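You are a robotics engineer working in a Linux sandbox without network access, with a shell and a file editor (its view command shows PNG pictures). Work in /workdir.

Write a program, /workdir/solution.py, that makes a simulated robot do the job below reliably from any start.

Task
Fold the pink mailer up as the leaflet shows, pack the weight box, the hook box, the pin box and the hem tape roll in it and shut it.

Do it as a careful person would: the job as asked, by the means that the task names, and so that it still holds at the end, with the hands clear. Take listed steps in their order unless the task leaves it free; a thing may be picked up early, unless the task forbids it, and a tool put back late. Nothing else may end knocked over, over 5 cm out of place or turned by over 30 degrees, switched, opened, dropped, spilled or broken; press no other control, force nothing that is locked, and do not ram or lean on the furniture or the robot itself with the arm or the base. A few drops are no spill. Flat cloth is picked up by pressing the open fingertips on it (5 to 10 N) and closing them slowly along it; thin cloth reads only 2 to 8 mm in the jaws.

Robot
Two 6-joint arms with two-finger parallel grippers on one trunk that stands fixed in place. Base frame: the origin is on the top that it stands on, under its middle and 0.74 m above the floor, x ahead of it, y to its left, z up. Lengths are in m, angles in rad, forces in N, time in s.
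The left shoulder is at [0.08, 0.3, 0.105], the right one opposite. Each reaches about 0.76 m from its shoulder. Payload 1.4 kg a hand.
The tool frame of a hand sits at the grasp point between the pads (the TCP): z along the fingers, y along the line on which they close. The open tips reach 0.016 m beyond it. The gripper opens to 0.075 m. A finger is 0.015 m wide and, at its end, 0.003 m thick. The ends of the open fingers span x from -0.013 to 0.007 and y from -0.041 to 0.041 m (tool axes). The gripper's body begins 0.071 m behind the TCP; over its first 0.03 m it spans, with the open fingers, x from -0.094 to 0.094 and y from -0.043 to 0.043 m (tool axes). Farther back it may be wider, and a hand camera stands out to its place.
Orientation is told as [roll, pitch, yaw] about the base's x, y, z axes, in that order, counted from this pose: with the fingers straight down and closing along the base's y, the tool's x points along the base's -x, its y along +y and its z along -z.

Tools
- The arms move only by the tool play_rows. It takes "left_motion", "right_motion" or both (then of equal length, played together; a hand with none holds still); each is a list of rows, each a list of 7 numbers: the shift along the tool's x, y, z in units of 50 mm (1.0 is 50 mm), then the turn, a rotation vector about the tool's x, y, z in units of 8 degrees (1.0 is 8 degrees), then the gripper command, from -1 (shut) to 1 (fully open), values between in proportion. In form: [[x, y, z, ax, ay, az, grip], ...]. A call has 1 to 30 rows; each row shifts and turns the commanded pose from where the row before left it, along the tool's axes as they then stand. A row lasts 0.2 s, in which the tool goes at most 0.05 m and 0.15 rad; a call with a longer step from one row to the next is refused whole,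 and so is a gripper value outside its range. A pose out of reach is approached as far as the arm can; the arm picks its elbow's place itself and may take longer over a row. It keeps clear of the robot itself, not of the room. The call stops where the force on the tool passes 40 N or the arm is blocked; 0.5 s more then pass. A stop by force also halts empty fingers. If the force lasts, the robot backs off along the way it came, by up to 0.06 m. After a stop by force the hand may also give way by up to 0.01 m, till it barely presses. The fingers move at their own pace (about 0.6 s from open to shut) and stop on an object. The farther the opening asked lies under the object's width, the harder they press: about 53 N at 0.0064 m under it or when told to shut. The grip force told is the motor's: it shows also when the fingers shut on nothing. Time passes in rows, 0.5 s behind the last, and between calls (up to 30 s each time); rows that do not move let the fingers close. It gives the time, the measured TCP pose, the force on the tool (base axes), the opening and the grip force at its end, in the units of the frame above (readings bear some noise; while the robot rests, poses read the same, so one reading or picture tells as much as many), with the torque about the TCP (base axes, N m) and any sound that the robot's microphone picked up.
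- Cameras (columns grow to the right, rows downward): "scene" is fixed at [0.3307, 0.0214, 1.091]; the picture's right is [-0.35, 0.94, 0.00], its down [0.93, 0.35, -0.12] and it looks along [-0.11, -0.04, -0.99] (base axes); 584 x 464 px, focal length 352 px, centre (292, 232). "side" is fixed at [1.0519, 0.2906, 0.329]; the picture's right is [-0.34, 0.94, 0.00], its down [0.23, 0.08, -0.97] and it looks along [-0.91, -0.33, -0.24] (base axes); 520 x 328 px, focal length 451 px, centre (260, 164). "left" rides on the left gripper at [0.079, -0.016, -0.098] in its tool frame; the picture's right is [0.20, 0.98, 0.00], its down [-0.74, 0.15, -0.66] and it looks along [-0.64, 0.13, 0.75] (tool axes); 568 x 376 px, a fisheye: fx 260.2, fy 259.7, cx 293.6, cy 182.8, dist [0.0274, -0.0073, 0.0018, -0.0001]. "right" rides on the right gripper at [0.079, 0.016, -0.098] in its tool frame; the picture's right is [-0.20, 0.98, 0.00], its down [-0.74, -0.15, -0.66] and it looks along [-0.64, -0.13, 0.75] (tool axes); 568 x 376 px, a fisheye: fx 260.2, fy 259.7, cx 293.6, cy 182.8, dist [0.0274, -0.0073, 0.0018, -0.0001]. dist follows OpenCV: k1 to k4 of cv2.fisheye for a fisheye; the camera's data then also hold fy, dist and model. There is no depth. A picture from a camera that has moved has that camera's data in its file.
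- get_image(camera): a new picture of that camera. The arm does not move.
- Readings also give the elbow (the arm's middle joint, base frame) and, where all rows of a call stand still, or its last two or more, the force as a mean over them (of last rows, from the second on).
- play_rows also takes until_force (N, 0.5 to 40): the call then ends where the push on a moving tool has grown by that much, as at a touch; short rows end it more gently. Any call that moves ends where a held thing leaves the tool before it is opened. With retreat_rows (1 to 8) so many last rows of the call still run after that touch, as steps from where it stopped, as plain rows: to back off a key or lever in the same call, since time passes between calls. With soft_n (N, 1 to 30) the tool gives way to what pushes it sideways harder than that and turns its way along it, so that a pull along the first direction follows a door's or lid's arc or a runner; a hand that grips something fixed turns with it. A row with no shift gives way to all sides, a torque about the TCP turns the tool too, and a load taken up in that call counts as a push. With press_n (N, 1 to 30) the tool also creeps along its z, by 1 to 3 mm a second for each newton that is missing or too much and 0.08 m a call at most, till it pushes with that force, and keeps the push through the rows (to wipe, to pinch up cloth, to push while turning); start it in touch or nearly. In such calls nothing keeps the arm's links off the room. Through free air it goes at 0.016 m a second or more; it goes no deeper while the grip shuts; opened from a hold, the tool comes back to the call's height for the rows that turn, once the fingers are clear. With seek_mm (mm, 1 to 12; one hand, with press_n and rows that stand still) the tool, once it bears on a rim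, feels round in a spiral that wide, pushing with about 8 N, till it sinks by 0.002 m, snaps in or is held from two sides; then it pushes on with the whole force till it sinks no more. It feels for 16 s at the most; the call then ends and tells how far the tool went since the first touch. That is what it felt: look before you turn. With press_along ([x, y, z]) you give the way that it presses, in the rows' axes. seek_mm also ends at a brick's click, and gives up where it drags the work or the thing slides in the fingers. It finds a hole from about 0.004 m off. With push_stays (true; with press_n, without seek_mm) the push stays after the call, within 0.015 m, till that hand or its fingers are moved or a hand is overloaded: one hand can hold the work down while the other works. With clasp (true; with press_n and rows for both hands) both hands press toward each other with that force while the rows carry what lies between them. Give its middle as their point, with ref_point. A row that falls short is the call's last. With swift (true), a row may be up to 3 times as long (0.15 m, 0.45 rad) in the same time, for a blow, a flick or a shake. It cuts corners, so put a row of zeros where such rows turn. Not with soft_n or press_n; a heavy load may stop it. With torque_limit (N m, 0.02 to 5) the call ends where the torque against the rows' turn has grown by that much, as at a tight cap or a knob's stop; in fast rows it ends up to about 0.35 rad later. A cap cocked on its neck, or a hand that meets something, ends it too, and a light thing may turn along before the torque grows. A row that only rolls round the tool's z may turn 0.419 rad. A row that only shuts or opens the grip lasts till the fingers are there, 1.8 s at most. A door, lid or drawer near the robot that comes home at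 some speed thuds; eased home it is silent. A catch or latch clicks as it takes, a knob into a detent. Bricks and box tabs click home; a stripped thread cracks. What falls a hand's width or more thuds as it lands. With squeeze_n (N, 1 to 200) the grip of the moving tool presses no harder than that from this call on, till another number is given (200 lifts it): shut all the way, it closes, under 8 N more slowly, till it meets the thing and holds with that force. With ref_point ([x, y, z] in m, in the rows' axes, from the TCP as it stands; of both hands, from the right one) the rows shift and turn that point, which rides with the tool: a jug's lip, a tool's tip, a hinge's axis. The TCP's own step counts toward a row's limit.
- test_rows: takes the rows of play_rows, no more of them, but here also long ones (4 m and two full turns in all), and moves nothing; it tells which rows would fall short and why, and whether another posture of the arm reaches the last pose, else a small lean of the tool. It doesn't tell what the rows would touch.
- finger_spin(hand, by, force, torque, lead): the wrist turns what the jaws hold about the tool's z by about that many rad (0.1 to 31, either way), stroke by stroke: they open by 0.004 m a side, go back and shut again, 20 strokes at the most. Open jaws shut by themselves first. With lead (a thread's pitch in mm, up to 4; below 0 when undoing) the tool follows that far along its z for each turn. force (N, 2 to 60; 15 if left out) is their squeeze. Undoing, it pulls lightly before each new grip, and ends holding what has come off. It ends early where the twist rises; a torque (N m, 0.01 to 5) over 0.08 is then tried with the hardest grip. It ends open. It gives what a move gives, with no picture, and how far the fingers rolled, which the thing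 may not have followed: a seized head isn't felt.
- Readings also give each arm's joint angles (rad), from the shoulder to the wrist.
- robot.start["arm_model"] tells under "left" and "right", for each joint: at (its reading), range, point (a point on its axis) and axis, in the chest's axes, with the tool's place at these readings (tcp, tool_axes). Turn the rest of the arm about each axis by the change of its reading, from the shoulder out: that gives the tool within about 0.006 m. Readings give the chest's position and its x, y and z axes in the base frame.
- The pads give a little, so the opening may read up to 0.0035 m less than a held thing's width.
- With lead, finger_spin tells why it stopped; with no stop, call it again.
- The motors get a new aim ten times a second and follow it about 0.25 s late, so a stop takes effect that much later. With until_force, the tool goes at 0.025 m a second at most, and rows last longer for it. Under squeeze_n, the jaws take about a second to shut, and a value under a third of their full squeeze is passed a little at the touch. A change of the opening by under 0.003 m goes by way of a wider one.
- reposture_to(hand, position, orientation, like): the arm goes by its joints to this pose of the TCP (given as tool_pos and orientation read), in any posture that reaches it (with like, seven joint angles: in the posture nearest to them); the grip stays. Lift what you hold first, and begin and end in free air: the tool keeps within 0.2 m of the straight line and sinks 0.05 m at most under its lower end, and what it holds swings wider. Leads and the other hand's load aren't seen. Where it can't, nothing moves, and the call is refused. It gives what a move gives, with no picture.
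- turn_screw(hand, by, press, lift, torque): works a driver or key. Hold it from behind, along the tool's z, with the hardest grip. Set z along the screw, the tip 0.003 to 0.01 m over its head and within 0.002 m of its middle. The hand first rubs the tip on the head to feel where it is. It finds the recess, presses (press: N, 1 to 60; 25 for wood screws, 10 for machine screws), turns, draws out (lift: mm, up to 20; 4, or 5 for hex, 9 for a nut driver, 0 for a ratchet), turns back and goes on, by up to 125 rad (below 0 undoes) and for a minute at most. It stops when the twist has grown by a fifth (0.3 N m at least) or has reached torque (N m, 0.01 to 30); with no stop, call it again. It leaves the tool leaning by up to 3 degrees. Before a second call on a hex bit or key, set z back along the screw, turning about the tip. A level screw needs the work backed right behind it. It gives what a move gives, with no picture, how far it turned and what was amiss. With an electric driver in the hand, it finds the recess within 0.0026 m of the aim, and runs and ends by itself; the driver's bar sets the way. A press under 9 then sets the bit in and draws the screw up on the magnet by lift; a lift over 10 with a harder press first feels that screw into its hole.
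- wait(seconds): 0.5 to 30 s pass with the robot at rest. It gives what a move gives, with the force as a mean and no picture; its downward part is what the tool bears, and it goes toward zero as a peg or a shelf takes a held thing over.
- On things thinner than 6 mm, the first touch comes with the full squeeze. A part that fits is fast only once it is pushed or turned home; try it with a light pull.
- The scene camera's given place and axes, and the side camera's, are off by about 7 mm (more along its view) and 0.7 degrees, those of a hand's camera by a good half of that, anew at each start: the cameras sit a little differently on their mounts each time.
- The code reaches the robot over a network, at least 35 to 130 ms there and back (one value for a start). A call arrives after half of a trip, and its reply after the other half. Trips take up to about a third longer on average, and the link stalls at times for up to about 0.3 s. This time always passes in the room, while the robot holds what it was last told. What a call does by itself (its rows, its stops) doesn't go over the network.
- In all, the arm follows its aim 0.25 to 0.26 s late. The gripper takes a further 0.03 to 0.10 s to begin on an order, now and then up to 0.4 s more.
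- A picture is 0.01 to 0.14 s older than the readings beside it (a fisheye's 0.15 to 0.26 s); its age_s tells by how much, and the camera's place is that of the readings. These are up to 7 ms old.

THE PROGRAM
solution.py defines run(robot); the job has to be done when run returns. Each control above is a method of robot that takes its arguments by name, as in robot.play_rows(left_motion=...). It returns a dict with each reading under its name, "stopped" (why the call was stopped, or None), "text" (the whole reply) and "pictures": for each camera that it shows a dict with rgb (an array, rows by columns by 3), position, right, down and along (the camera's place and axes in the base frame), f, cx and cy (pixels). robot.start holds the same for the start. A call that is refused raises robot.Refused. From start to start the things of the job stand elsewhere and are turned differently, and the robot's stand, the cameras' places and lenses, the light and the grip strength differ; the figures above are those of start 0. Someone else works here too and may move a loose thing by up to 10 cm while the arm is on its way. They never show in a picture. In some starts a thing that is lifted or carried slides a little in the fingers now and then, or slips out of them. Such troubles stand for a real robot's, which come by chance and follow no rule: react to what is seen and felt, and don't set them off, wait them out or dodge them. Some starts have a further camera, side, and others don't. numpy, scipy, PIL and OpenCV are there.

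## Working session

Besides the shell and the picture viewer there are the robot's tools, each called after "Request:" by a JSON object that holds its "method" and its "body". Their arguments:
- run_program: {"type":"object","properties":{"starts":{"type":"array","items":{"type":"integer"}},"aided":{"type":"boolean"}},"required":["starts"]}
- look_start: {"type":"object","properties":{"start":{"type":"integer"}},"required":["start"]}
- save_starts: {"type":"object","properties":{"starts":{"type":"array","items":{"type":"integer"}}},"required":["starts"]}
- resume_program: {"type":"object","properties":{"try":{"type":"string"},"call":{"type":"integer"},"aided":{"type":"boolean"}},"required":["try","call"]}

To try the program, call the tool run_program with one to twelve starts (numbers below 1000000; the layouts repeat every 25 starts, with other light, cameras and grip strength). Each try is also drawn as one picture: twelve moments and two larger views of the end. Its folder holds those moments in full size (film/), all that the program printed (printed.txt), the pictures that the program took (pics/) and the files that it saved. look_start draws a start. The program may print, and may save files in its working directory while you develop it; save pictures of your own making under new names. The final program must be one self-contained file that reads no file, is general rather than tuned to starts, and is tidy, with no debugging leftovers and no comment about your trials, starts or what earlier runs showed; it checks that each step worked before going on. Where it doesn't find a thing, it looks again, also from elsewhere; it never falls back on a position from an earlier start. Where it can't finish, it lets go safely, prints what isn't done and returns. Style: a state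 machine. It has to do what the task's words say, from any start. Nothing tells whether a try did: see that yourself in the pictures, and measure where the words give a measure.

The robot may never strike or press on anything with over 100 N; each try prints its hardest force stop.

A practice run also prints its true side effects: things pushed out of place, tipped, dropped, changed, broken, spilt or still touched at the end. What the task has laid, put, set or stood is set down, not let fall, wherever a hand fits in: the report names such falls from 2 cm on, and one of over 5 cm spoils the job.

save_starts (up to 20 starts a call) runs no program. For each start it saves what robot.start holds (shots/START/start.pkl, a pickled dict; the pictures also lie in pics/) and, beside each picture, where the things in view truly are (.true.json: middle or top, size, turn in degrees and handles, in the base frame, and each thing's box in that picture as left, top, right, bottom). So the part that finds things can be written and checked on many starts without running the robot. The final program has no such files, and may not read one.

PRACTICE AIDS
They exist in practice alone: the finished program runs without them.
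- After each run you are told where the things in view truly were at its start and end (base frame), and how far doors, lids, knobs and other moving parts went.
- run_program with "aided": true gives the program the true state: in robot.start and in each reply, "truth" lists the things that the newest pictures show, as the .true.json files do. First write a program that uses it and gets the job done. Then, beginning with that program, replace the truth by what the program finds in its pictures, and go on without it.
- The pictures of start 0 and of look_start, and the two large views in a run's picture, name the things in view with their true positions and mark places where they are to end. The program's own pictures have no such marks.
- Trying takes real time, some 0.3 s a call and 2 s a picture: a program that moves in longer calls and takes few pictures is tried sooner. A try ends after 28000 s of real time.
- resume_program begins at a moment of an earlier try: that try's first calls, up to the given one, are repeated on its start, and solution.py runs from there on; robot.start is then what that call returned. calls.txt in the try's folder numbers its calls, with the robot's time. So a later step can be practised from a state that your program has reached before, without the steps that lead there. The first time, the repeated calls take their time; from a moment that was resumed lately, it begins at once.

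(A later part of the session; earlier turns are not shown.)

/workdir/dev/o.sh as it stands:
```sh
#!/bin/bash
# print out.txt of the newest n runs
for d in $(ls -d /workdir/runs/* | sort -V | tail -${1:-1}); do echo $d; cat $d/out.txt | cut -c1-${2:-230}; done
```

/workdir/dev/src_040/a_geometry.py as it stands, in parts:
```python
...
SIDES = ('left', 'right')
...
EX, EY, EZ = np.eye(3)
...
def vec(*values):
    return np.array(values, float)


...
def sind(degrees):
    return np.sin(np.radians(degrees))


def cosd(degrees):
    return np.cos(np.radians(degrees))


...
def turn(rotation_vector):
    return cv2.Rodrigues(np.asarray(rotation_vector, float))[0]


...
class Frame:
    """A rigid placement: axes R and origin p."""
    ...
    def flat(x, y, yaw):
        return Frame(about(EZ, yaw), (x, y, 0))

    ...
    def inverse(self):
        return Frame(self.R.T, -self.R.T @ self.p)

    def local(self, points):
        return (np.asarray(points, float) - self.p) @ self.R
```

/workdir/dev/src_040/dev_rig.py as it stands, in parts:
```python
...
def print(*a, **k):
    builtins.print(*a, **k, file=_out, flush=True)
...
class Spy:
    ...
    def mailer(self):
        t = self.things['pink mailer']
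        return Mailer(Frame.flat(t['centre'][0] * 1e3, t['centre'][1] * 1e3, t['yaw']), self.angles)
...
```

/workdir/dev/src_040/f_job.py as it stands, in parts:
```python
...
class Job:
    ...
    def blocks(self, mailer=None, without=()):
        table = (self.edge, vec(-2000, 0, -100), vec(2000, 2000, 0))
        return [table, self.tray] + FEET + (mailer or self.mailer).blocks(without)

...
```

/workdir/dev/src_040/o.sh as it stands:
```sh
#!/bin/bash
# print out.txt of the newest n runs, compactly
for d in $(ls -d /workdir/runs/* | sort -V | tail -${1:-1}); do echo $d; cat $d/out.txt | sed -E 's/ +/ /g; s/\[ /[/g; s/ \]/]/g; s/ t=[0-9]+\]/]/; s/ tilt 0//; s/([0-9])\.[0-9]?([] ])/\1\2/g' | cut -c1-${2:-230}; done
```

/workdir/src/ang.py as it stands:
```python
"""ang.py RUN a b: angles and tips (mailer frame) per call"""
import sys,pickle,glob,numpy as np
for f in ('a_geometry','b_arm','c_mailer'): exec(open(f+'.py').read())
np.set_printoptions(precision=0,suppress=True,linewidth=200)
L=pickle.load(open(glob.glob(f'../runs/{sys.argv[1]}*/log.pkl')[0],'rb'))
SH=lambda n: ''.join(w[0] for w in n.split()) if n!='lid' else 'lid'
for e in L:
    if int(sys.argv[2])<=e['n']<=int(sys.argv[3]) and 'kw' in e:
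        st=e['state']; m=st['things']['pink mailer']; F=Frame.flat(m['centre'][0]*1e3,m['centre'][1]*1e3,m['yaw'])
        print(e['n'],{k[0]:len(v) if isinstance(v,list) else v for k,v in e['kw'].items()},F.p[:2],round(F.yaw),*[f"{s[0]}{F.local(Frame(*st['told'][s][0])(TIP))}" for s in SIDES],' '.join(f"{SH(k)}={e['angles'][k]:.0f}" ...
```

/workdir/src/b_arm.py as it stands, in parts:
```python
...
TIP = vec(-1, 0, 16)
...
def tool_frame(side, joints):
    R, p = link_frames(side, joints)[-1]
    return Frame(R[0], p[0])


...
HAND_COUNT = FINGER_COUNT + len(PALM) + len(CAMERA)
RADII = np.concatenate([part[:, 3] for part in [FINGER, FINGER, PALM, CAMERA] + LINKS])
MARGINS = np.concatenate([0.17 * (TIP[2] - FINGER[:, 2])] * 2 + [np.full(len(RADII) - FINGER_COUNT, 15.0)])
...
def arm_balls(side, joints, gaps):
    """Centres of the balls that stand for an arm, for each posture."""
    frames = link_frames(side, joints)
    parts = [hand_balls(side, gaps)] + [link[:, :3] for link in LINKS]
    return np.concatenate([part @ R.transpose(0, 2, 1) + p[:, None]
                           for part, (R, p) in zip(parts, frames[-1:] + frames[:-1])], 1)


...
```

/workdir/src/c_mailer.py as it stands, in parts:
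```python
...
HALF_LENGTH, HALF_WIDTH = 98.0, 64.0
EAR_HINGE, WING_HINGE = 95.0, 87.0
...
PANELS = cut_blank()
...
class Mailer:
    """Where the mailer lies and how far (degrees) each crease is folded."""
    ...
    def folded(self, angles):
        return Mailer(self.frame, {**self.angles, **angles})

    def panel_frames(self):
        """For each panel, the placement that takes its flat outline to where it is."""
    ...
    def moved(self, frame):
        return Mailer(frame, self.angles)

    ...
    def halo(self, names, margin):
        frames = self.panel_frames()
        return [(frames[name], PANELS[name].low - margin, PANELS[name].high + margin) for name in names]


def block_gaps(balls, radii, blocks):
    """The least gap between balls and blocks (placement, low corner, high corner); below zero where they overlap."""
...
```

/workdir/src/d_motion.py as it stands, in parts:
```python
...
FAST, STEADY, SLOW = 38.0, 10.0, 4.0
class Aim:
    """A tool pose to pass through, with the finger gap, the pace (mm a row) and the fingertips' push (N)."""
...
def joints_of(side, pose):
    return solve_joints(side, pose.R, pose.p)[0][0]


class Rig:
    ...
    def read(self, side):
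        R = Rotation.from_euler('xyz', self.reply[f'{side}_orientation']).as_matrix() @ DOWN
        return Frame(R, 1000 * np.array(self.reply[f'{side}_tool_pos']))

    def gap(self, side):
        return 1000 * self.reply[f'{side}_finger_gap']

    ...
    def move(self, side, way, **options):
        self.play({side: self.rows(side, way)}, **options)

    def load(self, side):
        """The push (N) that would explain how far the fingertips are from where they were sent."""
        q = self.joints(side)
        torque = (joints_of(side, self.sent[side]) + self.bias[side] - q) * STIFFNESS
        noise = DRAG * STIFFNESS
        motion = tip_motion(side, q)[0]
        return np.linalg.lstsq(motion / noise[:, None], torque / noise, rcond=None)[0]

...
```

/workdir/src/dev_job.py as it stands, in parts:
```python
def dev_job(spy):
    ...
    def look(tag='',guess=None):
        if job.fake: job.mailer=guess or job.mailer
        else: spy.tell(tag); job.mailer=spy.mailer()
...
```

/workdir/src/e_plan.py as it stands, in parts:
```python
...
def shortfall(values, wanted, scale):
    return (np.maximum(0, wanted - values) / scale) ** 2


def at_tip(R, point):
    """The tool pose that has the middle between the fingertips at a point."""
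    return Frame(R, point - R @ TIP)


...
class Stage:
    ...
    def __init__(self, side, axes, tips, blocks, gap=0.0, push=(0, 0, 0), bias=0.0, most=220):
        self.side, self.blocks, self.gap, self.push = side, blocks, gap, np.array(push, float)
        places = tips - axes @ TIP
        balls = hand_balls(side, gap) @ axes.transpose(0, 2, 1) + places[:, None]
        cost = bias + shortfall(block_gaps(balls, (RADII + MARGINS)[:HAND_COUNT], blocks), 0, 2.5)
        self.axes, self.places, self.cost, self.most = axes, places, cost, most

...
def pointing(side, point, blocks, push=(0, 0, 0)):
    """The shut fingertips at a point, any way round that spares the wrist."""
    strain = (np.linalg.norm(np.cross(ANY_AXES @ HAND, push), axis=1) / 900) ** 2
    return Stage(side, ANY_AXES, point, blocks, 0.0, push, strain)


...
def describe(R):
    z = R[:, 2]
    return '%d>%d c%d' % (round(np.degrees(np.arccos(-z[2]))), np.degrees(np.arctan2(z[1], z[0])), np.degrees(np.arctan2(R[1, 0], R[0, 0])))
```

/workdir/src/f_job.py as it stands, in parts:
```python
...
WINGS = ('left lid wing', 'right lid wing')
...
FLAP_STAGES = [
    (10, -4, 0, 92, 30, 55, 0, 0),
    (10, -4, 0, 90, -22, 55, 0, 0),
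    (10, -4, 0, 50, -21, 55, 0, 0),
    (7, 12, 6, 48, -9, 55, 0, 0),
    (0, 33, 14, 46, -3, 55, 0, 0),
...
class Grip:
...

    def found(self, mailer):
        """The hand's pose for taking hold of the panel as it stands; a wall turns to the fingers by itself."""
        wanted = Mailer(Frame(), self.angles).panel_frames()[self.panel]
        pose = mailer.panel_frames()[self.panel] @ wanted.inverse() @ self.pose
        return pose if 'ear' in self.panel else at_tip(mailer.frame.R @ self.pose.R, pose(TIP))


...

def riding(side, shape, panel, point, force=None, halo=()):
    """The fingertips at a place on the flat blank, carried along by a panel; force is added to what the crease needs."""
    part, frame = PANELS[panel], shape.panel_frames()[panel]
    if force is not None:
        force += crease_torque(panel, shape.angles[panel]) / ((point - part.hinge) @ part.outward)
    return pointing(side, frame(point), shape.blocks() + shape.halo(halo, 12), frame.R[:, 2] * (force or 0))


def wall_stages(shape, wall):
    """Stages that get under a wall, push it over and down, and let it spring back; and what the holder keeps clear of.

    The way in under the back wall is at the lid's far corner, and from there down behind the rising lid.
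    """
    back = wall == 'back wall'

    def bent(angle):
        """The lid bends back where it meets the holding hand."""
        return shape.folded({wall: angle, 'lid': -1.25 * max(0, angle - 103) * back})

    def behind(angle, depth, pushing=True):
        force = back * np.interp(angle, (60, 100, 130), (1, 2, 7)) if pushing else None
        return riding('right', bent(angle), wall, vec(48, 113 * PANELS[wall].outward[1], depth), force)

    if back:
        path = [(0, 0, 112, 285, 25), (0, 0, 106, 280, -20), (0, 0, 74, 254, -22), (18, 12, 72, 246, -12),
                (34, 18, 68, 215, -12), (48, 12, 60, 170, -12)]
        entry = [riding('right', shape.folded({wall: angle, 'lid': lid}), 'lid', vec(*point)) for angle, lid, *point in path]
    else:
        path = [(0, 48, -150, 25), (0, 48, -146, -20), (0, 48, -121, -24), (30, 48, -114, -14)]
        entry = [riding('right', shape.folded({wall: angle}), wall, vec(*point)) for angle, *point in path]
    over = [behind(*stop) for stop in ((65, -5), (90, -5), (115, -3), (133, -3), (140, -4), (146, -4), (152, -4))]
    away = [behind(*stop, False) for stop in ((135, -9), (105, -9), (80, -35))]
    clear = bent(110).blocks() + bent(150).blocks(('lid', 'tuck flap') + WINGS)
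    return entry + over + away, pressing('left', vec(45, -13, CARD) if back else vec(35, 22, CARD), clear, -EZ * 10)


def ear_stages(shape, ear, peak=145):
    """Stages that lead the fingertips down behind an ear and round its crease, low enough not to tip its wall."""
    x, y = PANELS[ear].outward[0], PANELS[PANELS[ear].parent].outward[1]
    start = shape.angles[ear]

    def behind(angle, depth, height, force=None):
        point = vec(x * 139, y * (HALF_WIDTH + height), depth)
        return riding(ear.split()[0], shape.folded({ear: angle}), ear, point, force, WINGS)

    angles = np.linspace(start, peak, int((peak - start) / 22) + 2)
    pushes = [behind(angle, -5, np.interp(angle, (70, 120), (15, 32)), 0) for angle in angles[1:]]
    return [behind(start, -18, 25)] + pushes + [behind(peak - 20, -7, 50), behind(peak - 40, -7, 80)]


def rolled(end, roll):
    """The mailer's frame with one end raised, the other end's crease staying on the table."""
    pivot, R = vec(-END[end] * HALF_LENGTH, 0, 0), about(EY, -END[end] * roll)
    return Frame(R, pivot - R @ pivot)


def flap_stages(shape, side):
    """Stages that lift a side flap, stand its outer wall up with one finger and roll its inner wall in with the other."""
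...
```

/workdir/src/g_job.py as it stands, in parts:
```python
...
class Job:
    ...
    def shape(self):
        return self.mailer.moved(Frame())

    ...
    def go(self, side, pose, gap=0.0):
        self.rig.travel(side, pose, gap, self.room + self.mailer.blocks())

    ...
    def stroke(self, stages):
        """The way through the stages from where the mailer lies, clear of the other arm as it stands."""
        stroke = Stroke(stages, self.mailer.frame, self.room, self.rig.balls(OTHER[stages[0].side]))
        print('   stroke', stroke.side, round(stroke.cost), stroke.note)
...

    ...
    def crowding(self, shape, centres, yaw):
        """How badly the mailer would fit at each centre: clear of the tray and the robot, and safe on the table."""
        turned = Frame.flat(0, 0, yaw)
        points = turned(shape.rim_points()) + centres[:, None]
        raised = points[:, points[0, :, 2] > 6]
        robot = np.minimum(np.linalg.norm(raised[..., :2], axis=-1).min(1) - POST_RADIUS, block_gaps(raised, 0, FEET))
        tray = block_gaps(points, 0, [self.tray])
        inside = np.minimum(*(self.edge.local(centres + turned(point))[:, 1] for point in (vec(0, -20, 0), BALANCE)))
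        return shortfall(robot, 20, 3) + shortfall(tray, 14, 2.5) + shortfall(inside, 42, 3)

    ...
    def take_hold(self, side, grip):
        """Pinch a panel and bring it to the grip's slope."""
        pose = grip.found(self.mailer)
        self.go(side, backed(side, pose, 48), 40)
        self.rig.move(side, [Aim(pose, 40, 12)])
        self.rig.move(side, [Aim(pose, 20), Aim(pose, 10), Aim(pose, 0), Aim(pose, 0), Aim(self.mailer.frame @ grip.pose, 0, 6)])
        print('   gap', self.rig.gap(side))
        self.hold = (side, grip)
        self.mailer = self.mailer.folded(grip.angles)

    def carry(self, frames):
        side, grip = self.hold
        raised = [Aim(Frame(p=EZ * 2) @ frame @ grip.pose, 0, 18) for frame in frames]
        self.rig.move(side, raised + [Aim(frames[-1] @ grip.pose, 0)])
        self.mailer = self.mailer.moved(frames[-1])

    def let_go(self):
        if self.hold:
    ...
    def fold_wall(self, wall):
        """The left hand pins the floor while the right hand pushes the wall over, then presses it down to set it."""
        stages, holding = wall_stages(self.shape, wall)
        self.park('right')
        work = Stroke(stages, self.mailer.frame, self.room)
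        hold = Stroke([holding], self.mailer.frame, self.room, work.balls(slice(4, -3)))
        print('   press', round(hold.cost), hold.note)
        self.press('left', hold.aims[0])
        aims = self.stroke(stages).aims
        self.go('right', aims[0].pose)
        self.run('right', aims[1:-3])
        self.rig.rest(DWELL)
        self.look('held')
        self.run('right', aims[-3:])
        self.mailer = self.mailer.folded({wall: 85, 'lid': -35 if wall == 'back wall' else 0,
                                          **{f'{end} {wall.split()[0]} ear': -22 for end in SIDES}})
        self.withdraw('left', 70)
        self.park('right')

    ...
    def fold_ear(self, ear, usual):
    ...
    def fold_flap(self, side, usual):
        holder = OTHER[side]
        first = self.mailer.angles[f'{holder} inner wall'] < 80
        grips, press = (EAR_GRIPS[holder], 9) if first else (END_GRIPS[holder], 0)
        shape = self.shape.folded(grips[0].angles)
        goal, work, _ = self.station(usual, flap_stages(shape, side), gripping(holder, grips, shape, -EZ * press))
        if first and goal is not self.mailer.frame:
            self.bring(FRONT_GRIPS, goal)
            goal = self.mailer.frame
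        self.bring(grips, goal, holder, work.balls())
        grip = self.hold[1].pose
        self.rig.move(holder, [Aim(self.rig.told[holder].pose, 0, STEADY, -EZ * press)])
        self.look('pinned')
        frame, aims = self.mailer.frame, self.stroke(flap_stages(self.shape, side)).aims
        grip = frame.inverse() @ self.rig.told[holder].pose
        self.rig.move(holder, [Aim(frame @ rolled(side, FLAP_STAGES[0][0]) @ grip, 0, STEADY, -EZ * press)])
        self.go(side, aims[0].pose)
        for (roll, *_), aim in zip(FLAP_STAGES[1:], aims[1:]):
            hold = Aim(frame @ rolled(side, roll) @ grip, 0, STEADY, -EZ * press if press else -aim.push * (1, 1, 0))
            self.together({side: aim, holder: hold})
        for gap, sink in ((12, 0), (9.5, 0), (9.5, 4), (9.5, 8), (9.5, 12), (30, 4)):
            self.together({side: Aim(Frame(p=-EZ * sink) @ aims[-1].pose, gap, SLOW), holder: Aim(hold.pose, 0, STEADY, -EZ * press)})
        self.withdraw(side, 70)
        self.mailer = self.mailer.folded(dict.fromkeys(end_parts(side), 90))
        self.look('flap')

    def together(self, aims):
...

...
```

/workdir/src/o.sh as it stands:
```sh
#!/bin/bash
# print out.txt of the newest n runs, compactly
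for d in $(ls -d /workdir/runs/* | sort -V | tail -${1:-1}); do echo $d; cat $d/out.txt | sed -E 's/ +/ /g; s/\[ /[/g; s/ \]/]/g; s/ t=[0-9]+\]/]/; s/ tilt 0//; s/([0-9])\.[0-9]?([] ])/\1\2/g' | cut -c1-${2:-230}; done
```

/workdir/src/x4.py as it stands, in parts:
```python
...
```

```bash
cd /workdir/src; python3 - <<'E'
s=open('f_job.py').read()
a=s.index("    def behind(angle, depth, height, force=None):"); b=s.index("def rolled")
s=s[:a]+'''    def behind(angle, depth, height, force=None):
        point = vec(x * 136, y * (HALF_WIDTH + height), depth)
        return riding(side, shape.folded({ear: angle}), ear, point, force, WINGS)

    entry = vec(x * (EAR_HINGE + 36 * cosd(start)), y * (HALF_WIDTH + 24 - 57 * sind(start)), 25)
    if start > 10:
        entry = shape.panel_frames()[ear](vec(x * 136, y * (HALF_WIDTH + 25), -24))
    first = max(start + 15, 0)
    angles = np.linspace(first, peak, int((peak - first) / 22) + 2)
    pushes = [behind(angle, -5, np.interp(angle, (70, 120), (15, 32)), 0) for angle in angles]
    return ([pointing(side, entry, shape.blocks() + shape.halo(WINGS, 12) + shape.halo([ear], 8))] + pushes
            + [behind(peak - 20, -7, 50), behind(peak - 40, -7, 80)])


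'''+s[b:]
s=s.replace("    start = shape.angles[ear]\n","    side, start = ear.split()[0], shape.angles[ear]\n")
open('f_job.py','w').write(s)
s=open('e_plan.py').read()
s=s.replace("(RADII + MARGINS)[:HAND_COUNT], blocks), 0, 2.5)","(RADII + MARGINS)[:HAND_COUNT], blocks), 0, 2)")
open('e_plan.py','w').write(s)
s=open('g_job.py').read()
s=s.replace("shortfall(robot, 20, 3)","shortfall(robot, 28, 3)")
s=s.replace('''        self.mailer = self.mailer.folded(grip.angles)

    def carry(self, frames):
        side, grip = self.hold
        raised = [Aim(Frame(p=EZ * 2) @ frame @ grip.pose, 0, 18) for frame in frames]
        self.rig.move(side, raised + [Aim(frames[-1] @ grip.pose, 0)])
''','''        self.mailer = self.mailer.folded(grip.angles)
        self.look('gripped')

    def carry(self, frames):
        side = self.hold[0]
        held = self.mailer.frame.inverse() @ self.rig.told[side].pose
        raised = [Aim(Frame(p=EZ * 2) @ frame @ held, 0, 18) for frame in frames]
        self.rig.move(side, raised + [Aim(frames[-1] @ held, 0)])
''')
open('g_job.py','w').write(s)
E
cat > x5.py <<'E'
def main(spy):
    job=dev_job(spy); job.look()
    job.fold_ear('right front ear',vec(240,-55,275))
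    job.fold_ear('right back ear',vec(230,-55,270))
    job.fold_ear('left front ear',vec(250,-75,270))
    job.fold_ear('left back ear',vec(250,-75,270))
    job.fold_flap('left',vec(250,-85,270))
E
./mk.sh x5.py 042 47; OMP_NUM_THREADS=1 python3 fake.py 042:47 2>&1 | cut -c1-220
```

```text
   station 1 8 [261. -54.] 290 work 8 hold 0
   legs 0.0 [('left', '30>6 c177', [-50.0, -67.0, 36.0], 1)]
   stroke right 8 0 2 0 0 1 0 0 0 1 0 0 48>110 c127 | 48>92 c132 | 48>92 c156 | 48>110 c157
   station 61 34 [210. -95.] 270 work 24 hold 0
   way 5
   legs 0.0 [('left', '30>6 c177', [-50.0, -67.0, 36.0], 3)]
   stroke right 24 1 1 1 3 1 0 0 0 2 0 0 60>105 c99 | 48>126 c125 | 48>107 c133 | 48>89 c137 | 48>71 c136 | 48>71 c112 | 48>71 c80 | 36>67 c80
   station 2 21 [250. -75.] 270 work 13 hold 0
   way 2
   legs 19.0 [('left', '30>6 c177', [-50.0, -67.0, 36.0], 3), ('right', '16>165 c1', [50.0, -67.0, 36.0], 1)]
   gap 0.0
   stroke left 13 1 0 0 0 0 1 0 0 0 0 0 48>-72 c43 | 48>-54 c67 | 48>-72 c67 | 48>-90 c72 | 48>-90 c107
   station 61 41 [ 230. -115.] 285 work 29 hold 0
   way 2
   legs 0.0 [('right', '16>165 c1', [50.0, -67.0, 36.0], 3)]
   stroke left 29 1 5 1 1 3 1 0 0 0 0 0 60>-90 c172 | 48>-93 c-174 | 48>-93 c-157 | 48>-75 c-152 | 48>-57 c-147 | 48>-39 c-141 | 48>-39 c-160 | 48>-39 c174
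   station 11 26 [230. -85.] 255 work 16 hold 0
   way 1
   legs 0.0 [('right', '16>165 c1', [50.0, -67.0, 36.0], 3)]
   FAKE: robot gap 9, table gap 54
   legs 0.0 [('right', '25>90 c-90', [95.0, 24.0, 26.0], 1)]
   FAKE: robot gap 13, table gap 54
   gap 0.0
   stroke left 16 0 0 0 0 0 0 0 0 0 0 0 0 55>-105 c165 | 57>-105 c165 | 31>-105 c165 | 13>-105 c165 | 1>-105 c165 | 2>-105 c165
042:47 robot time 286 cpu 11.7
```

Request:
{"method": "resume_program", "body": {"try": "042_start0", "call": 47, "aided": true}}

```text
start 0: the program ran to its end; ended at 321 s after 59 calls; force stops 0; side effects: hem mailer right back ear is still touched; hem mailer left dust is still touched; picture: runs/043_start0/film.png
truly, at the start (base frame, m): pink mailer middle [0.092, -0.106, 0.002], turned 45.0 degrees; weight box middle [0.339, 0.238, 0.014], turned -42.0 degrees; pink mailer inside top [0.089, -0.103, 0.003], turned 45.0 degrees; hook box middle [0.41, 0.164, 0.015], turned -49.0 degrees; pin box middle [0.395, 0.292, 0.014], turned -44.0 degrees; hem tape roll middle [0.466, 0.219, 0.015], turned -46.0 degrees; notions order tray middle [0.402, 0.228, 0.005], turned -46.0 degrees; bobbin cover middle [0.481, 0.403, 0.018], turned 45.0 degrees; thread guide post middle [0.431, 0.445, 0.027], turned 45.0 degrees; bobbin case middle [0.544, 0.332, 0.007], turned 45.0 degrees; pin rack middle [0.484, 0.442, 0.009], turned 45.0 degrees; spool felt middle [0.528, 0.45, 0.015], turned 45.0 degrees; spool pin middle [0.481, 0.495, 0.051], turned 45.0 degrees; wound bobbin middle [0.594, 0.382, 0.006], turned 45.0 degrees; hem guide middle [0.629, 0.31, 0.008], turned 45.0 degrees; pink mailer right front ear middle [0.247, -0.086, 0.002], turned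 to -0.0 degrees (shut 90.0, open 0.0)
truly, at the end (base frame, m): pink mailer middle [0.255, -0.05, 0.023], turned -112.0 degrees; weight box middle [0.339, 0.238, 0.014], turned -42.0 degrees; pink mailer inside top [0.259, -0.052, 0.025], turned -112.0 degrees; hook box middle [0.41, 0.164, 0.015], turned -49.0 degrees; pin box middle [0.395, 0.292, 0.014], turned -44.0 degrees; hem tape roll middle [0.466, 0.219, 0.015], turned -46.0 degrees; pink mailer right back ear middle [0.249, -0.158, 0.037], turned to 83.5 degrees (shut 90.0, open 0.0); pink mailer left front ear middle [0.255, 0.049, 0.073], turned to 81.9 degrees (shut 90.0, open 0.0); pink mailer right outer wall middle [0.206, -0.17, 0.004], turned to 6.2 degrees (shut 90.0, open 0.0); pink mailer right front ear middle [0.182, -0.13, 0.039], turned to 85.7 degrees (shut 90.0, open 0.0); pink mailer left back ear middle [0.324, 0.024, 0.071], turned to 76.9 degrees (shut 90.0, open 0.0); pink mailer right wall top middle [0.192, -0.203, 0.002], turned to 2.1 degrees (shut 90.0, open 0.0); pink mailer left outer wall middle [0.304, 0.069, 0.046], turned to 0.6 degrees (shut 90.0, open 0.0); pink mailer left inner wall middle [0.316, 0.099, 0.091], turned to 0.8 degrees (shut 90.0, open 0.0); pink mailer right inner wall middle [0.179, -0.236, 0.002], turned to 1.7 degrees (shut 90.0, open 0.0); pink mailer back wall middle [0.312, -0.079, 0.055], turned to 90.5 degrees (shut 90.0, open 0.0)
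truly, parts that move: pink mailer right front ear turns from 90 (shut) to 0 (open) degrees: -0 at the start, -54.9 to 153.7 on the way, 85.7 at the end; pink mailer right outer wall turns from 90 (shut) to 0 (open) degrees: 0 at the start, -1.5 to 10.8 on the way, 6.2 at the end; pink mailer front wall turns from 90 (shut) to 0 (open) degrees: 0 at the start, 0 to 153.9 on the way, 86.2 at the end; pink mailer right wall top turns from 90 (shut) to 0 (open) degrees: 0 at the start, 0 to 2.1 on the way, 2.1 at the end; pink mailer back wall turns from 90 (shut) to 0 (open) degrees: -0 at the start, -0.1 to 156.4 on the way, 90.5 at the end; pink mailer right back ear turns from 90 (shut) to 0 (open) degrees: 0 at the start, -62.8 to 94.6 on the way, 83.5 at the end; pink mailer right inner wall turns from 90 (shut) to 0 (open) degrees: 0 at the start, 0 to 1.7 on the way, 1.7 at the end; pink mailer left outer wall turns from 90 (shut) to 0 (open) degrees: 0 at the start, -1.8 to 12.4 on the way, 0.6 at the end
```

```bash
cd /workdir/src; ./o.sh 1 | tail -75; python3 ang.py 043 53 60
```

```text
/workdir/runs/043_start0
 [47] [261, -54, 2] -70 fw=86 bw=81 lfe=-28 lbe=-32 rfe=-49
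 station 1 8 [261 -54] 290 work 8 hold 0
 legs 0 [('left', '30>6 c177', [-50.0, -67.0, 36], 1)]
 stroke right 8 0 2 0 0 1 0 0 0 1 0 0 48>110 c127 | 48>92 c132 | 48>92 c156 | 48>110 c157
 [51] ear [267, -48, 2] -68 fw=84 lfe=-28 rfe=86 rbe=-32
 station 61 34 [250 -55] 270 work 25 hold 0
 way 0
 legs 0 [('left', '30>6 c177', [-50.0, -67.0, 36], 3)]
 [53] carried [243, -57, 2] -91 tilt 1 fw=85 bw=80 lfe=-28 lbe=-25 rfe=86 rbe=-32
 stroke right 25 1 3 1 1 1 1 0 0 0 0 0 60>104 c98 | 48>107 c132 | 48>89 c157 | 48>71 c152 | 48>52 c164 | 48>52 c-174
 [57] ear [242, -54, 14] -90 tilt 6 fw=92 bw=90 lfe=-28 rfe=86 rbe=52 rlw=62
 station 1 12 [242 -54] 270 work 12 hold 0
 legs 0 [('right', '16>165 c1', [50.0, -67.0, 36], 1)]
 [58] let go [228, -35, 2] -92 fw=91 bw=84 lfe=-28 rfe=86 rbe=48 rlw=33
 gap 2.6
 [63] gripped [228, -35, 2] -92 fw=86 bw=83 lfe=-28 rfe=86 rbe=48 rlw=33
 stroke left 17 0 2 1 0 0 0 0 0 0 0 0 24>-62 c28 | 24>-32 c30 | 24>-62 c28 | 36>-92 c23 | 48>-110 c44 | 48>-110 c78
 [68] ear [228, -35, 2] -92 fw=86 lfe=82 lbe=-25 rfe=86 rbe=48
 station 61 40 [230 -115] 285 work 28 hold 0
 way 5
 legs 0 [('right', '16>165 c1', [50.0, -67.0, 36], 4)]
 [70] carried [230, -112, 3] -74 tilt 1 fw=85 bw=80 lfe=82 rfe=86 rbe=48 rlw=33
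 stroke left 30 2 5 1 1 3 1 0 0 0 0 0 48>-92 c-173 | 48>-92 c-156 | 48>-74 c-151 | 48>-56 c-146 | 48>-38 c-140 | 48>-38 c-159 | 48>-38 c175
 [74] ear [228, -117, 2] -75 fw=87 bw=68 lfe=82 lbe=77 rfe=86
 station 22 29 [230 -85] 255 work 16 hold 4
 way 1
 legs 0 [('left', '16>14 c178', [-50.0, -67.0, 36], 4)]
 [75] let go [228, -117, 2] -75 fw=87 bw=68 lfe=82 lbe=77 rfe=86
 gap 2.3
 [79] gripped [230, -116, 2] -75 fw=86 bw=69 lfe=82 lbe=77 rfe=86 rbe=48 rlw=33
 [80] carried [228, -85, 2] -105 fw=86 bw=69 lfe=82 lbe=77 rfe=86 rbe=48 rlw=33
 legs 7 [('right', '35>90 c-90', [95.0, 24.0, 26], 1)]
 [81] let go [228, -85, 2] -105 fw=86 bw=70 lid=-39 lfe=82 lbe=77 rbe=48 rlw=33
 gap 2.0
 [85] gripped [251, -75, 3] -117 tilt 1 fw=86 bw=91 lid=-39 rfe=86 rbe=77 rlw=31
 [86] pinned [251, -75, 3] -117 tilt 1 fw=86 bw=92 lid=-39 rfe=86 rbe=77 rlw=31
 stroke left 16 0 2 0 0 0 0 0 0 1 0 0 0 56>-98 c165 | 55>-117 c153 | 57>-117 c153 | 31>-117 c153 | 13>-117 c153 | 1>-117 c153 | 2>-117 c153
 [89] err [-0 -1 2] load [0 0 -0] ff [0 0 0] gap 0/0 [250, -76, 19] -117 tilt 11 bw=90 rfe=86 rbe=78 row=11 rlw=31
 [90] err [-1 -2 -0] load [2 1 -0] ff [0 0 0] gap 0/0 [250, -76, 20] -117 tilt 11 rfe=86 rbe=78 row=11 rlw=31
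 [91] err [-1 -2 -0] load [1 0 0] ff [0 -0 0] gap 0/0 [250, -75, 15] -117 tilt 8 bw=91 low=8 lwt=6 liw=6 rfe=86 rbe=77 row=8 rlw=31
 [92] err [-3 -3 -4] load [2 1 0] ff [0 -0 0] gap 0/0 [256, -75, 5] -120 tilt 2 bw=90 low=12 lwt=40 liw=14 rfe=86 rbe=76 row=2 rlw=31
 [93] err [-3 0 -2] load [2 -1 -0] ff [1 0 -0] gap 20/19 [244, -75, 5] -113 tilt 2 lfe=82 lbe=78 low=11 lwt=73 liw=11 rfe=86 rbe=82 row=2 rlw=31
 [94] err [-1 -3 2] load [3 0 -1] ff [1 0 -1] gap 58/57 [248, -75, 4] -115 tilt 2 lfe=82 lbe=77 lwt=100 liw=9 rfe=86 rbe=79 rlw=31
 [95] err [-4 -2 -1] load [4 1 -1] ff [1 0 -1] gap 61/61 [248, -75, 3] -116 tilt 1 lfe=82 lbe=82 low=3 lwt=134 liw=9 rfe=86 rbe=79 rlw=31
 [96] err [-1 -2 -2] load [1 0 -0] ff [1 0 -1] gap 59/58 [237, -78, 3] -110 tilt 1 lfe=84 lbe=83 low=4 lwt=138 liw=7 rfe=86 rbe=85 rlw=31
 [97] err [-9 1 -1] load [3 -1 -5] ff [1 0 -1] gap 45/45 [243, -78, 4] -112 tilt 1 lfe=82 lbe=77 low=-2 lwt=135 liw=6 rfe=86 rbe=83 rlw=31
 [98] err [-7 4 7] load [3 -1 -5] ff [2 0 -1] gap 29/33 [245, -78, 3] -114 tilt 1 lfe=82 lbe=78 lwt=131 liw=5 rfe=86 rbe=81
 [99] err [-0 3 8] load [4 -0 -3] ff [3 -0 -0] gap 16/32 [245, -79, 2] -114 tilt 1 lfe=82 lbe=77 lwt=130 liw=6 rfe=86 rbe=81
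 [100] err [-4 3 8] load [1 -0 -3] ff [0 0 0] gap 12/32 [244, -79, 2] -113 tilt 1 lfe=82 lbe=77 lwt=129 liw=6 rfe=86 rbe=82
 [101] err [-4 3 8] load [1 -0 -3] ff [0 0 0] gap 10/32 [244, -79, 2] -113 tilt 1 lfe=82 lbe=77 lwt=129 liw=6 rfe=86 rbe=82
 [102] err [-5 4 11] load [1 -0 -6] ff [0 0 0] gap 10/32 [244, -79, 2] -113 lfe=82 lbe=77 lwt=128 liw=6 rfe=86 rbe=82
 [103] err [-6 4 13] load [2 -0 -8] ff [0 0 0] gap 10/32 [244, -79, 2] -113 lfe=82 lbe=77 lwt=128 liw=6 rfe=86 rbe=82
 [104] err [-8 5 15] load [2 -0 -9] ff [0 0 0] gap 10/32 [244, -79, 2] -113 lfe=82 lbe=77 lwt=128 liw=6 rfe=86 rbe=82
 [105] err [-8 3 9] load [1 -0 -1] ff [0 0 0] gap 30/32 [243, -79, 2] -113 lfe=82 lbe=77 lwt=127 liw=6 rfe=86 rbe=82
 [106] flap [255, -50, 23] -112 tilt 10 lfe=82 lbe=77 lwt=78 rfe=86 rbe=84 row=6 rwt=2 riw=2
53 {'l': 6} [243. -57.] -91 l[-49. -68.  36.] r[241.  95. 134.] bw=80 rbe=-32 fw=85 lfe=-28 rfe=86 lbe=-25
54 {'r': 21} [243. -57.] -91 l[-49. -68.  36.] r[126. 118.  25.] bw=80 rbe=-32 fw=85 lid=-38 lfe=-28
55 {'r': 30} [241. -38.] -85 l[-37. -62.  36.] r[88. 35. 38.] bw=87 rbe=95 fw=88 rlw=64 lfe=-28 rfe=86
56 {'s': 2} [241. -38.] -85 l[-37. -62.  36.] r[88. 35. 38.] bw=87 rbe=95 fw=88 rlw=64 lfe=-28 rfe=86
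57 {'r': 7} [242. -54.] -90 l[-47. -66.  36.] r[96. 37. 88.] bw=90 rbe=52 fw=92 rlw=62 lfe=-28 rfe=86
58 {'l': 7} [228. -35.] -92 l[-52. -56.  79.] r[113.  55.  88.] bw=84 rbe=48 fw=91 rlw=33 lfe=-28 rfe=86
59 {'l': 17} [228. -35.] -92 l[-338.   94.  134.] r[113.  55.  88.] bw=84 rlw=33 rbe=48 fw=91 lid=-39 rfe=86
60 {'r': 30} [228. -35.] -92 l[-338.   94.  134.] r[ 62. -67.  82.] rbe=48 rlw=33 lid=-39 rfe=86
```

View /workdir/runs/043_start0/film.png

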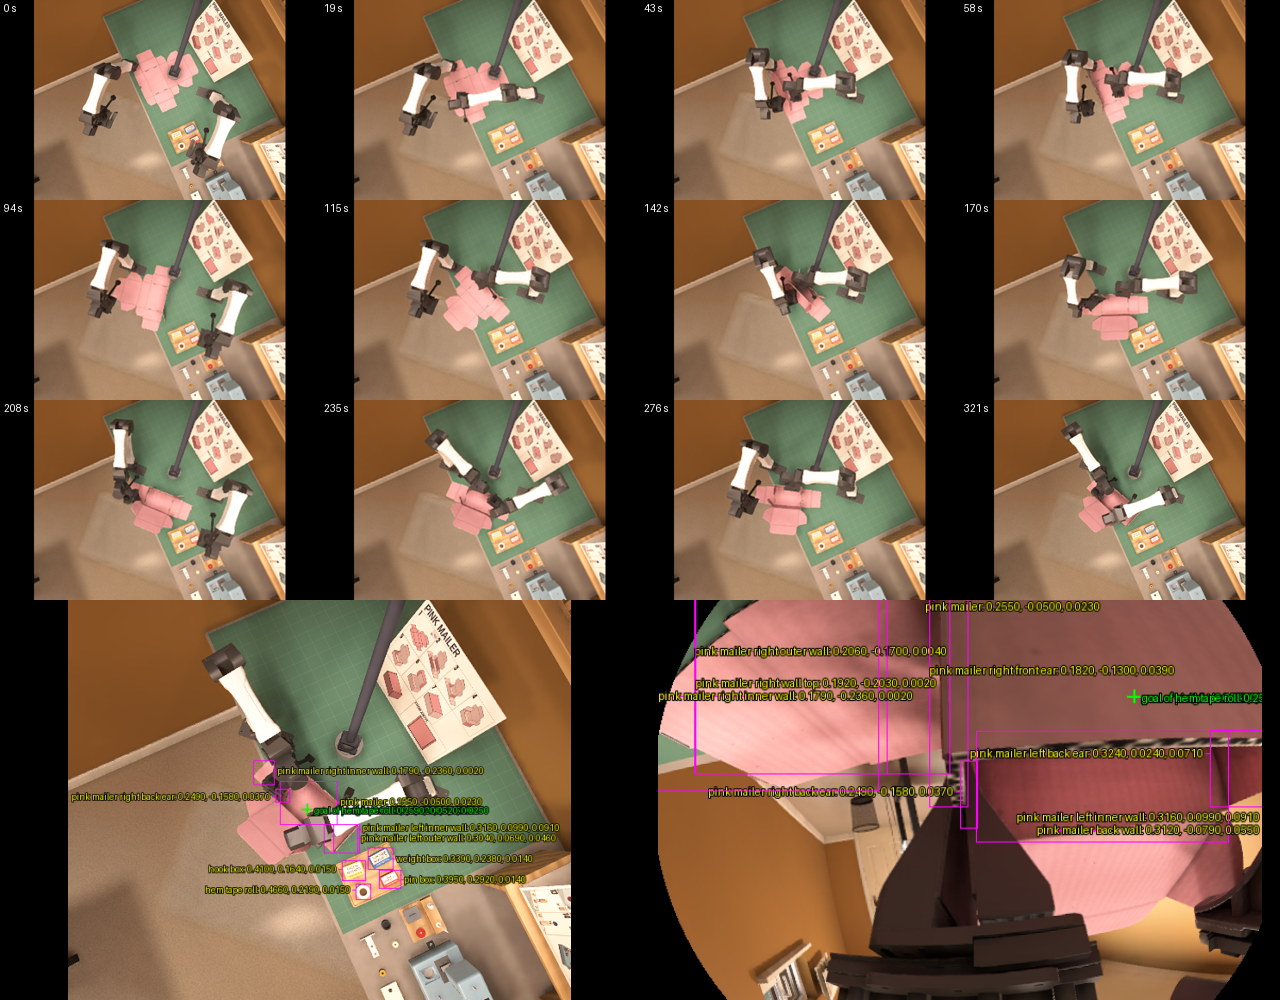

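```bash
cd /workdir/src; cat > t.py <<'E'
import sys
sys.argv=sys.argv[:1]+[];exec(open('fake.py').read().split("if __name__")[0])
import glob
L=pickle.load(open(glob.glob('/workdir/runs/043*/log.pkl')[0],'rb'))
e0=[e for e in L if e['n']==54][0]; e=[e for e in L if e['n']==55][0]
st=e0['state']; m=st['things']['pink mailer']; F=Frame.flat(m['centre'][0]*1e3,m['centre'][1]*1e3,m['yaw'])
T=Frame(*st['sent']['right']); bias=np.radians([-3.1,.3,1.8,.1,-1.7,2.])
for k,r in enumerate(e['kw']['right_motion']):
    r=np.array(r); T=T@Frame(turn(r[3:6]*np.radians(8)),r[:3]*50)
    q=joints_of('right',T)+bias; b=arm_balls('right',q,0)[0]; P=tool_frame('right',q)
    out=[]
    for bw in (80,93):
        M=Mailer(F,{**e0['angles'],'back wall':bw}); bl=M.halo(['right lid wing'],0)
        g=np.array([block_gaps(b[i][None],RADII[i],bl) for i in range(len(b))]); i=g.argmin(); out+=[round(float(g[i])),P.local(b[i]).round()]
    if k%2==0: print(k,F.local(P(TIP)).round(),describe(F.R.T@P.R),*out)
E
OMP_NUM_THREADS=1 python3 t.py; ls ../runs/043_start0/film | head -20
```

```text
0 [129. 108.  23.] 60>-165 c-169 35 [  86.   17. -110.] 33 [  86.   17. -110.]
2 [133.  90.  19.] 60>-165 c-169 34 [ 3. -3. -8.] 35 [  86.   17. -110.]
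4 [137.  71.  15.] 60>-165 c-169 36 [ 4.  3. -8.] 39 [  86.   17. -110.]
6 [135.  62.  16.] 54>-162 c-149 29 [  2.   5. -17.] 32 [  2.   5. -17.]
8 [135.  54.  18.] 48>-161 c-135 24 [  0.   7. -28.] 25 [  0.   7. -28.]
10 [131.  49.  21.] 47>-168 c-122 23 [  0.   7. -28.] 19 [  0.   7. -28.]
12 [128.  43.  22.] 48>-175 c-113 27 [ -2.   9. -41.] 19 [  0.   7. -28.]
14 [123.  37.  23.] 48>174 c-112 27 [-27.   7. -28.] 21 [-13.   7. -28.]
16 [117.  29.  23.] 48>162 c-115 28 [-40.   7. -28.] 22 [-27.   7. -28.]
18 [112.  27.  25.] 47>155 c-111 21 [-51.  10. -41.] 10 [-40.   7. -28.]
20 [106.  26.  27.] 48>148 c-106 23 [-50.   9. -41.] 8 [-40.   7. -28.]
22 [99. 30. 36.] 49>144 c-99 23 [-40.  -7. -28.] 9 [-40.  -7. -28.]
24 [91. 31. 41.] 49>144 c-88 28 [-40.  -7. -28.] 14 [-31.  -5. -17.]
26 [79. 37. 45.] 50>143 c-83 26 [-31.  -5. -17.] 12 [-24.  -4.  -8.]
28 [66. 48. 48.] 50>142 c-84 18 [-23.  -3.  -8.] 6 [-23.  -3.  -8.]
00_0s.png
01_19s.png
02_43s.png
03_58s.png
04_94s.png
05_115s.png
06_142s.png
07_170s.png
08_208s.png
09_235s.png
10_276s.png
11_321s.png
```

```bash
cd /workdir/src; python3 - <<'E'
s=open('f_job.py').read()
s=s.replace('''    over = [behind(*stop) for stop in ((65, -5), (90, -5), (115, -3), (133, -3), (140, -4), (146, -4), (152, -4))]
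    away = [behind(*stop, False) for stop in ((135, -9), (105, -9), (80, -35))]
    clear = bent(110).blocks() + bent(150).blocks(('lid', 'tuck flap') + WINGS)
''','''    stops = [(65, -5), (90, -5), (115, -3), (133, -3), (138, -4)] + [(146, -4), (152, -4)] * (not back)
    over = [behind(*stop) for stop in stops]
    away = [behind(*stop, False) for stop in ((stops[-1][0] - 15, -9), (105, -9), (80, -35))]
    clear = bent(110).blocks() + bent(stops[-1][0]).blocks(('lid', 'tuck flap') + WINGS)
''')
s=s.replace("def riding(side, shape, panel, point, force=None, halo=()):","def riding(side, shape, panel, point, force=None, blocks=()):")
s=s.replace("shape.blocks() + shape.halo(halo, 12), frame.R","shape.blocks() + list(blocks), frame.R")
s=s.replace('''    side, start = ear.split()[0], shape.angles[ear]
''','''    side, start = ear.split()[0], shape.angles[ear]
    wings = [block for tipped in (-8, 5, 18)
             for block in shape.folded({'back wall': min(95, shape.angles['back wall'] + tipped)}).halo(WINGS, 10)]
''')
s=s.replace("ear, point, force, WINGS)","ear, point, force, wings)").replace("shape.blocks() + shape.halo(WINGS, 12) + shape.halo([ear], 8)","shape.blocks() + wings + shape.halo([ear], 8)")
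s=s.replace('''    entry = vec(x * (EAR_HINGE + 36 * cosd(start)), y * (HALF_WIDTH + 24 - 57 * sind(start)), 25)
    if start > 10:
        entry = shape.panel_frames()[ear](vec(x * 136, y * (HALF_WIDTH + 25), -24))
''','''    entry = shape.panel_frames()[ear](vec(x * 136, y * (HALF_WIDTH + 25), -22))
    if start < 0:
        along = vec(x * (EAR_HINGE + 40 * cosd(start)), y * (HALF_WIDTH + 25), 57 * sind(start) - 24)
        entry = shape.panel_frames()[PANELS[ear].parent](along)
''')
s=s.replace('''    def found(self, mailer):
        """The hand's pose for taking hold of the panel as it stands; a wall turns to the fingers by itself."""
        wanted = Mailer(Frame(), self.angles).panel_frames()[self.panel]
        pose = mailer.panel_frames()[self.panel] @ wanted.inverse() @ self.pose
        return pose if 'ear' in self.panel else at_tip(mailer.frame.R @ self.pose.R, pose(TIP))
''','''    def found(self, mailer):
        """The hand's pose for taking hold of the panel as it stands; a wall turns to the fingers by itself."""
        wanted = Mailer(Frame(), self.angles).panel_frames()[self.panel]
        pose = mailer.panel_frames()[self.panel] @ wanted.inverse() @ self.pose
        return pose if 'ear' in self.panel else at_tip(mailer.frame.R @ self.pose.R, pose(TIP))
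''')
open('f_job.py','w').write(s)
s=open('g_job.py').read()
s=s.replace('''        self.rig.move(side, [Aim(pose, 20), Aim(pose, 10), Aim(pose, 0), Aim(pose, 0), Aim(self.mailer.frame @ grip.pose, 0, 6)])
        print('   gap', self.rig.gap(side))
        self.hold = (side, grip)
        self.mailer = self.mailer.folded(grip.angles)
''','''        closing = [Aim(pose, gap) for gap in (20, 10, 0, 0)]
        if 'ear' not in grip.panel:
            closing.append(Aim(self.mailer.frame @ grip.pose, 0, 6))
            self.mailer = self.mailer.folded(grip.angles)
        self.rig.move(side, closing)
        print('   gap', self.rig.gap(side))
        self.hold = (side, grip)
''')
s=s.replace('''{wall: 85, 'lid': -35 if wall == 'back wall' else 0,
                                          **{f'{end} {wall.split()[0]} ear': -22 for end in SIDES}})''','''{wall: 75, 'lid': -28} if wall == 'back wall' else
                                         {wall: 88, 'left front ear': -28, 'right front ear': -28})''')
a=s.index("        grip = self.hold[1].pose\n"); b=s.index("        for gap, sink in")
s=s[:a]+'''        mailer, panel = self.mailer, self.hold[1].panel
        aims = self.stroke(flap_stages(self.shape.folded(grips[0].angles), side)).aims
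        held = mailer.panel_frames()[panel].inverse() @ self.rig.told[holder].pose

        def holding(roll, wall):
            """The holder rolls the box at first; once the outer wall is up, it stands the back wall straight."""
            share = first * np.interp(wall, (50, 90), (0, 1))
            state = mailer.folded({'back wall': mailer.angles['back wall'] * (1 - share) + 91 * share})
            pose = state.moved(mailer.frame @ rolled(side, roll)).panel_frames()[panel] @ held
            return Aim(pose, 0, STEADY, -EZ * (2 + 7 * share))

        self.rig.move(holder, [holding(*FLAP_STAGES[0][:2])])
        self.go(side, aims[0].pose)
        for (roll, wall, *_), aim in zip(FLAP_STAGES[1:], aims[1:]):
            hold = holding(roll, wall)
            self.together({side: aim, holder: hold})
'''+s[b:]
s=s.replace("holder: Aim(hold.pose, 0, STEADY, -EZ * press)})","holder: hold})")
open('g_job.py','w').write(s)
E
./mk.sh x4.py; OMP_NUM_THREADS=1 python3 fake.py 0 2>&1 | cut -c1-220
```

```text
   press 2 2 24>-105 c18
   stroke right 5 0 0 0 0 0 0 0 0 0 0 0 0 0 0 36>112 c-148 | 48>117 c-148 | 36>112 c-148 | 24>105 c-148
   station 61 39 [175. -35.] 245 work 17 hold 9
   way 7
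   legs 60.0 [('left', '32>-160 c-6', [-50.0, -57.0, 35.0], 11), ('right', '32>-160 c-6', [-50.0, -57.0, 35.0], 5)]
   gap 0.0
   gap 0.0
   press 49 49 12>-54 c52
   stroke right 17 0 0 0 1 2 0 1 0 0 0 0 0 0 0 60>80 c117 | 60>80 c143 | 60>95 c144 | 60>95 c165 | 60>110 c-174 | 60>124 c-141 | 48>137 c-120 | 36>132 c-118
   station 2 26 [240. -55.] 275 work 18 hold 0
   way 5
   legs 0.0 [('left', '30>6 c177', [-50.0, -67.0, 36.0], 3)]
   gap 0.0
   stroke right 43 1 3 2 1 3 1 0 0 1 0 0 24>-55 c-10 | 24>-25 c-38 | 24>34 c-60 | 24>65 c-35 | 36>72 c-33 | 48>76 c-49 | 48>94 c-51 | 48>94 c-85
   station 61 41 [210. -95.] 285 work 29 hold 0
   way 3
   legs 0.0 [('left', '30>6 c177', [-50.0, -67.0, 36.0], 3)]
   stroke right 29 2 3 2 1 1 0 0 3 0 0 48>122 c176 | 48>122 c148 | 48>104 c152 | 48>86 c151 | 36>82 c122 | 36>82 c95 | 36>59 c98
   station 2 21 [250. -75.] 270 work 13 hold 0
   way 2
   legs 2.0 [('left', '30>6 c177', [-50.0, -67.0, 36.0], 3), ('right', '16>165 c1', [50.0, -67.0, 36.0], 1)]
   gap 0.0
   stroke left 13 2 3 0 0 0 1 0 0 0 0 0 48>-90 c42 | 48>-72 c67 | 48>-90 c72 | 48>-90 c107
   station 61 52 [250. -75.] 270 work 52 hold 0
   legs 0.0 [('right', '16>165 c1', [50.0, -67.0, 36.0], 1)]
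   stroke left 52 13 6 2 2 1 0 0 0 0 0 60>-90 c163 | 60>-75 c-175 | 60>-60 c-156 | 60>-45 c-149 | 48>-36 c-151 | 48>-36 c-175 | 48>-36 c152
   FAKE: robot gap 35, table gap 5
   station 18 28 [250. -75.] 270 work 28 hold 0
   legs 0.0 [('right', '25>90 c-90', [95.0, 24.0, 26.0], 1)]
   gap 0.0
   stroke left 28 0 0 0 0 0 0 0 0 0 0 0 0 55>-90 c180 | 57>-90 c180 | 34>-62 c-172 | 20>-40 c-176 | 15>-4 c-179 | 15>-6 c-179
   station 1 22 [250. -75.] 270 work 22 hold 0
   legs 0.0 [('left', '0>0 c-90', [-94.0, -25.0, 32.0], 1)]
   gap 0.0
   stroke right 22 3 0 0 2 1 0 0 0 0 0 0 0 56>71 c167 | 55>89 c180 | 57>89 c180 | 31>89 c180 | 13>89 c180 | 1>89 c180 | 2>89 c180
0 robot time 270 cpu 27.1
```

```bash
cd /workdir/src; (OMP_NUM_THREADS=1 python3 fake.py 4 > /tmp/f4.txt 2>&1 &) ; OMP_NUM_THREADS=1 python3 fake.py 11 > /tmp/f11.txt 2>&1; sleep 5; grep -hE "station|FAKE|TROUBLE|robot time|press" /tmp/f4.txt /tmp/f11.txt | cut -c1-120
```

```text
   press 2 2 24>-45 c-145
   station 61 39 [175. -35.] 245 work 17 hold 9
   press 49 49 12>-54 c52
   station 2 26 [240. -55.] 275 work 18 hold 0
   station 61 41 [210. -95.] 285 work 29 hold 0
   station 2 21 [250. -75.] 270 work 13 hold 0
   station 61 37 [250. -75.] 270 work 37 hold 0
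   station 20 28 [250. -75.] 270 work 28 hold 0
   station 1 22 [250. -75.] 270 work 22 hold 0
4 robot time 275 cpu 24.5
   press 27 27 24>-59 c40
   FAKE: robot gap 45, table gap -4
   station 61 39 [175. -35.] 245 work 17 hold 9
   press 8 8 24>-84 c50
   station 31 28 [220.   5.] 290 work 14 hold 0
   station 61 41 [210. -95.] 285 work 29 hold 0
   station 7 25 [230. -75.] 255 work 11 hold 4
   station 61 37 [230. -75.] 255 work 33 hold 4
   station 1 20 [230. -75.] 255 work 20 hold 0
   station 2 22 [210.  10.] 285 work 14 hold 0
11 robot time 267 cpu 25.1
```

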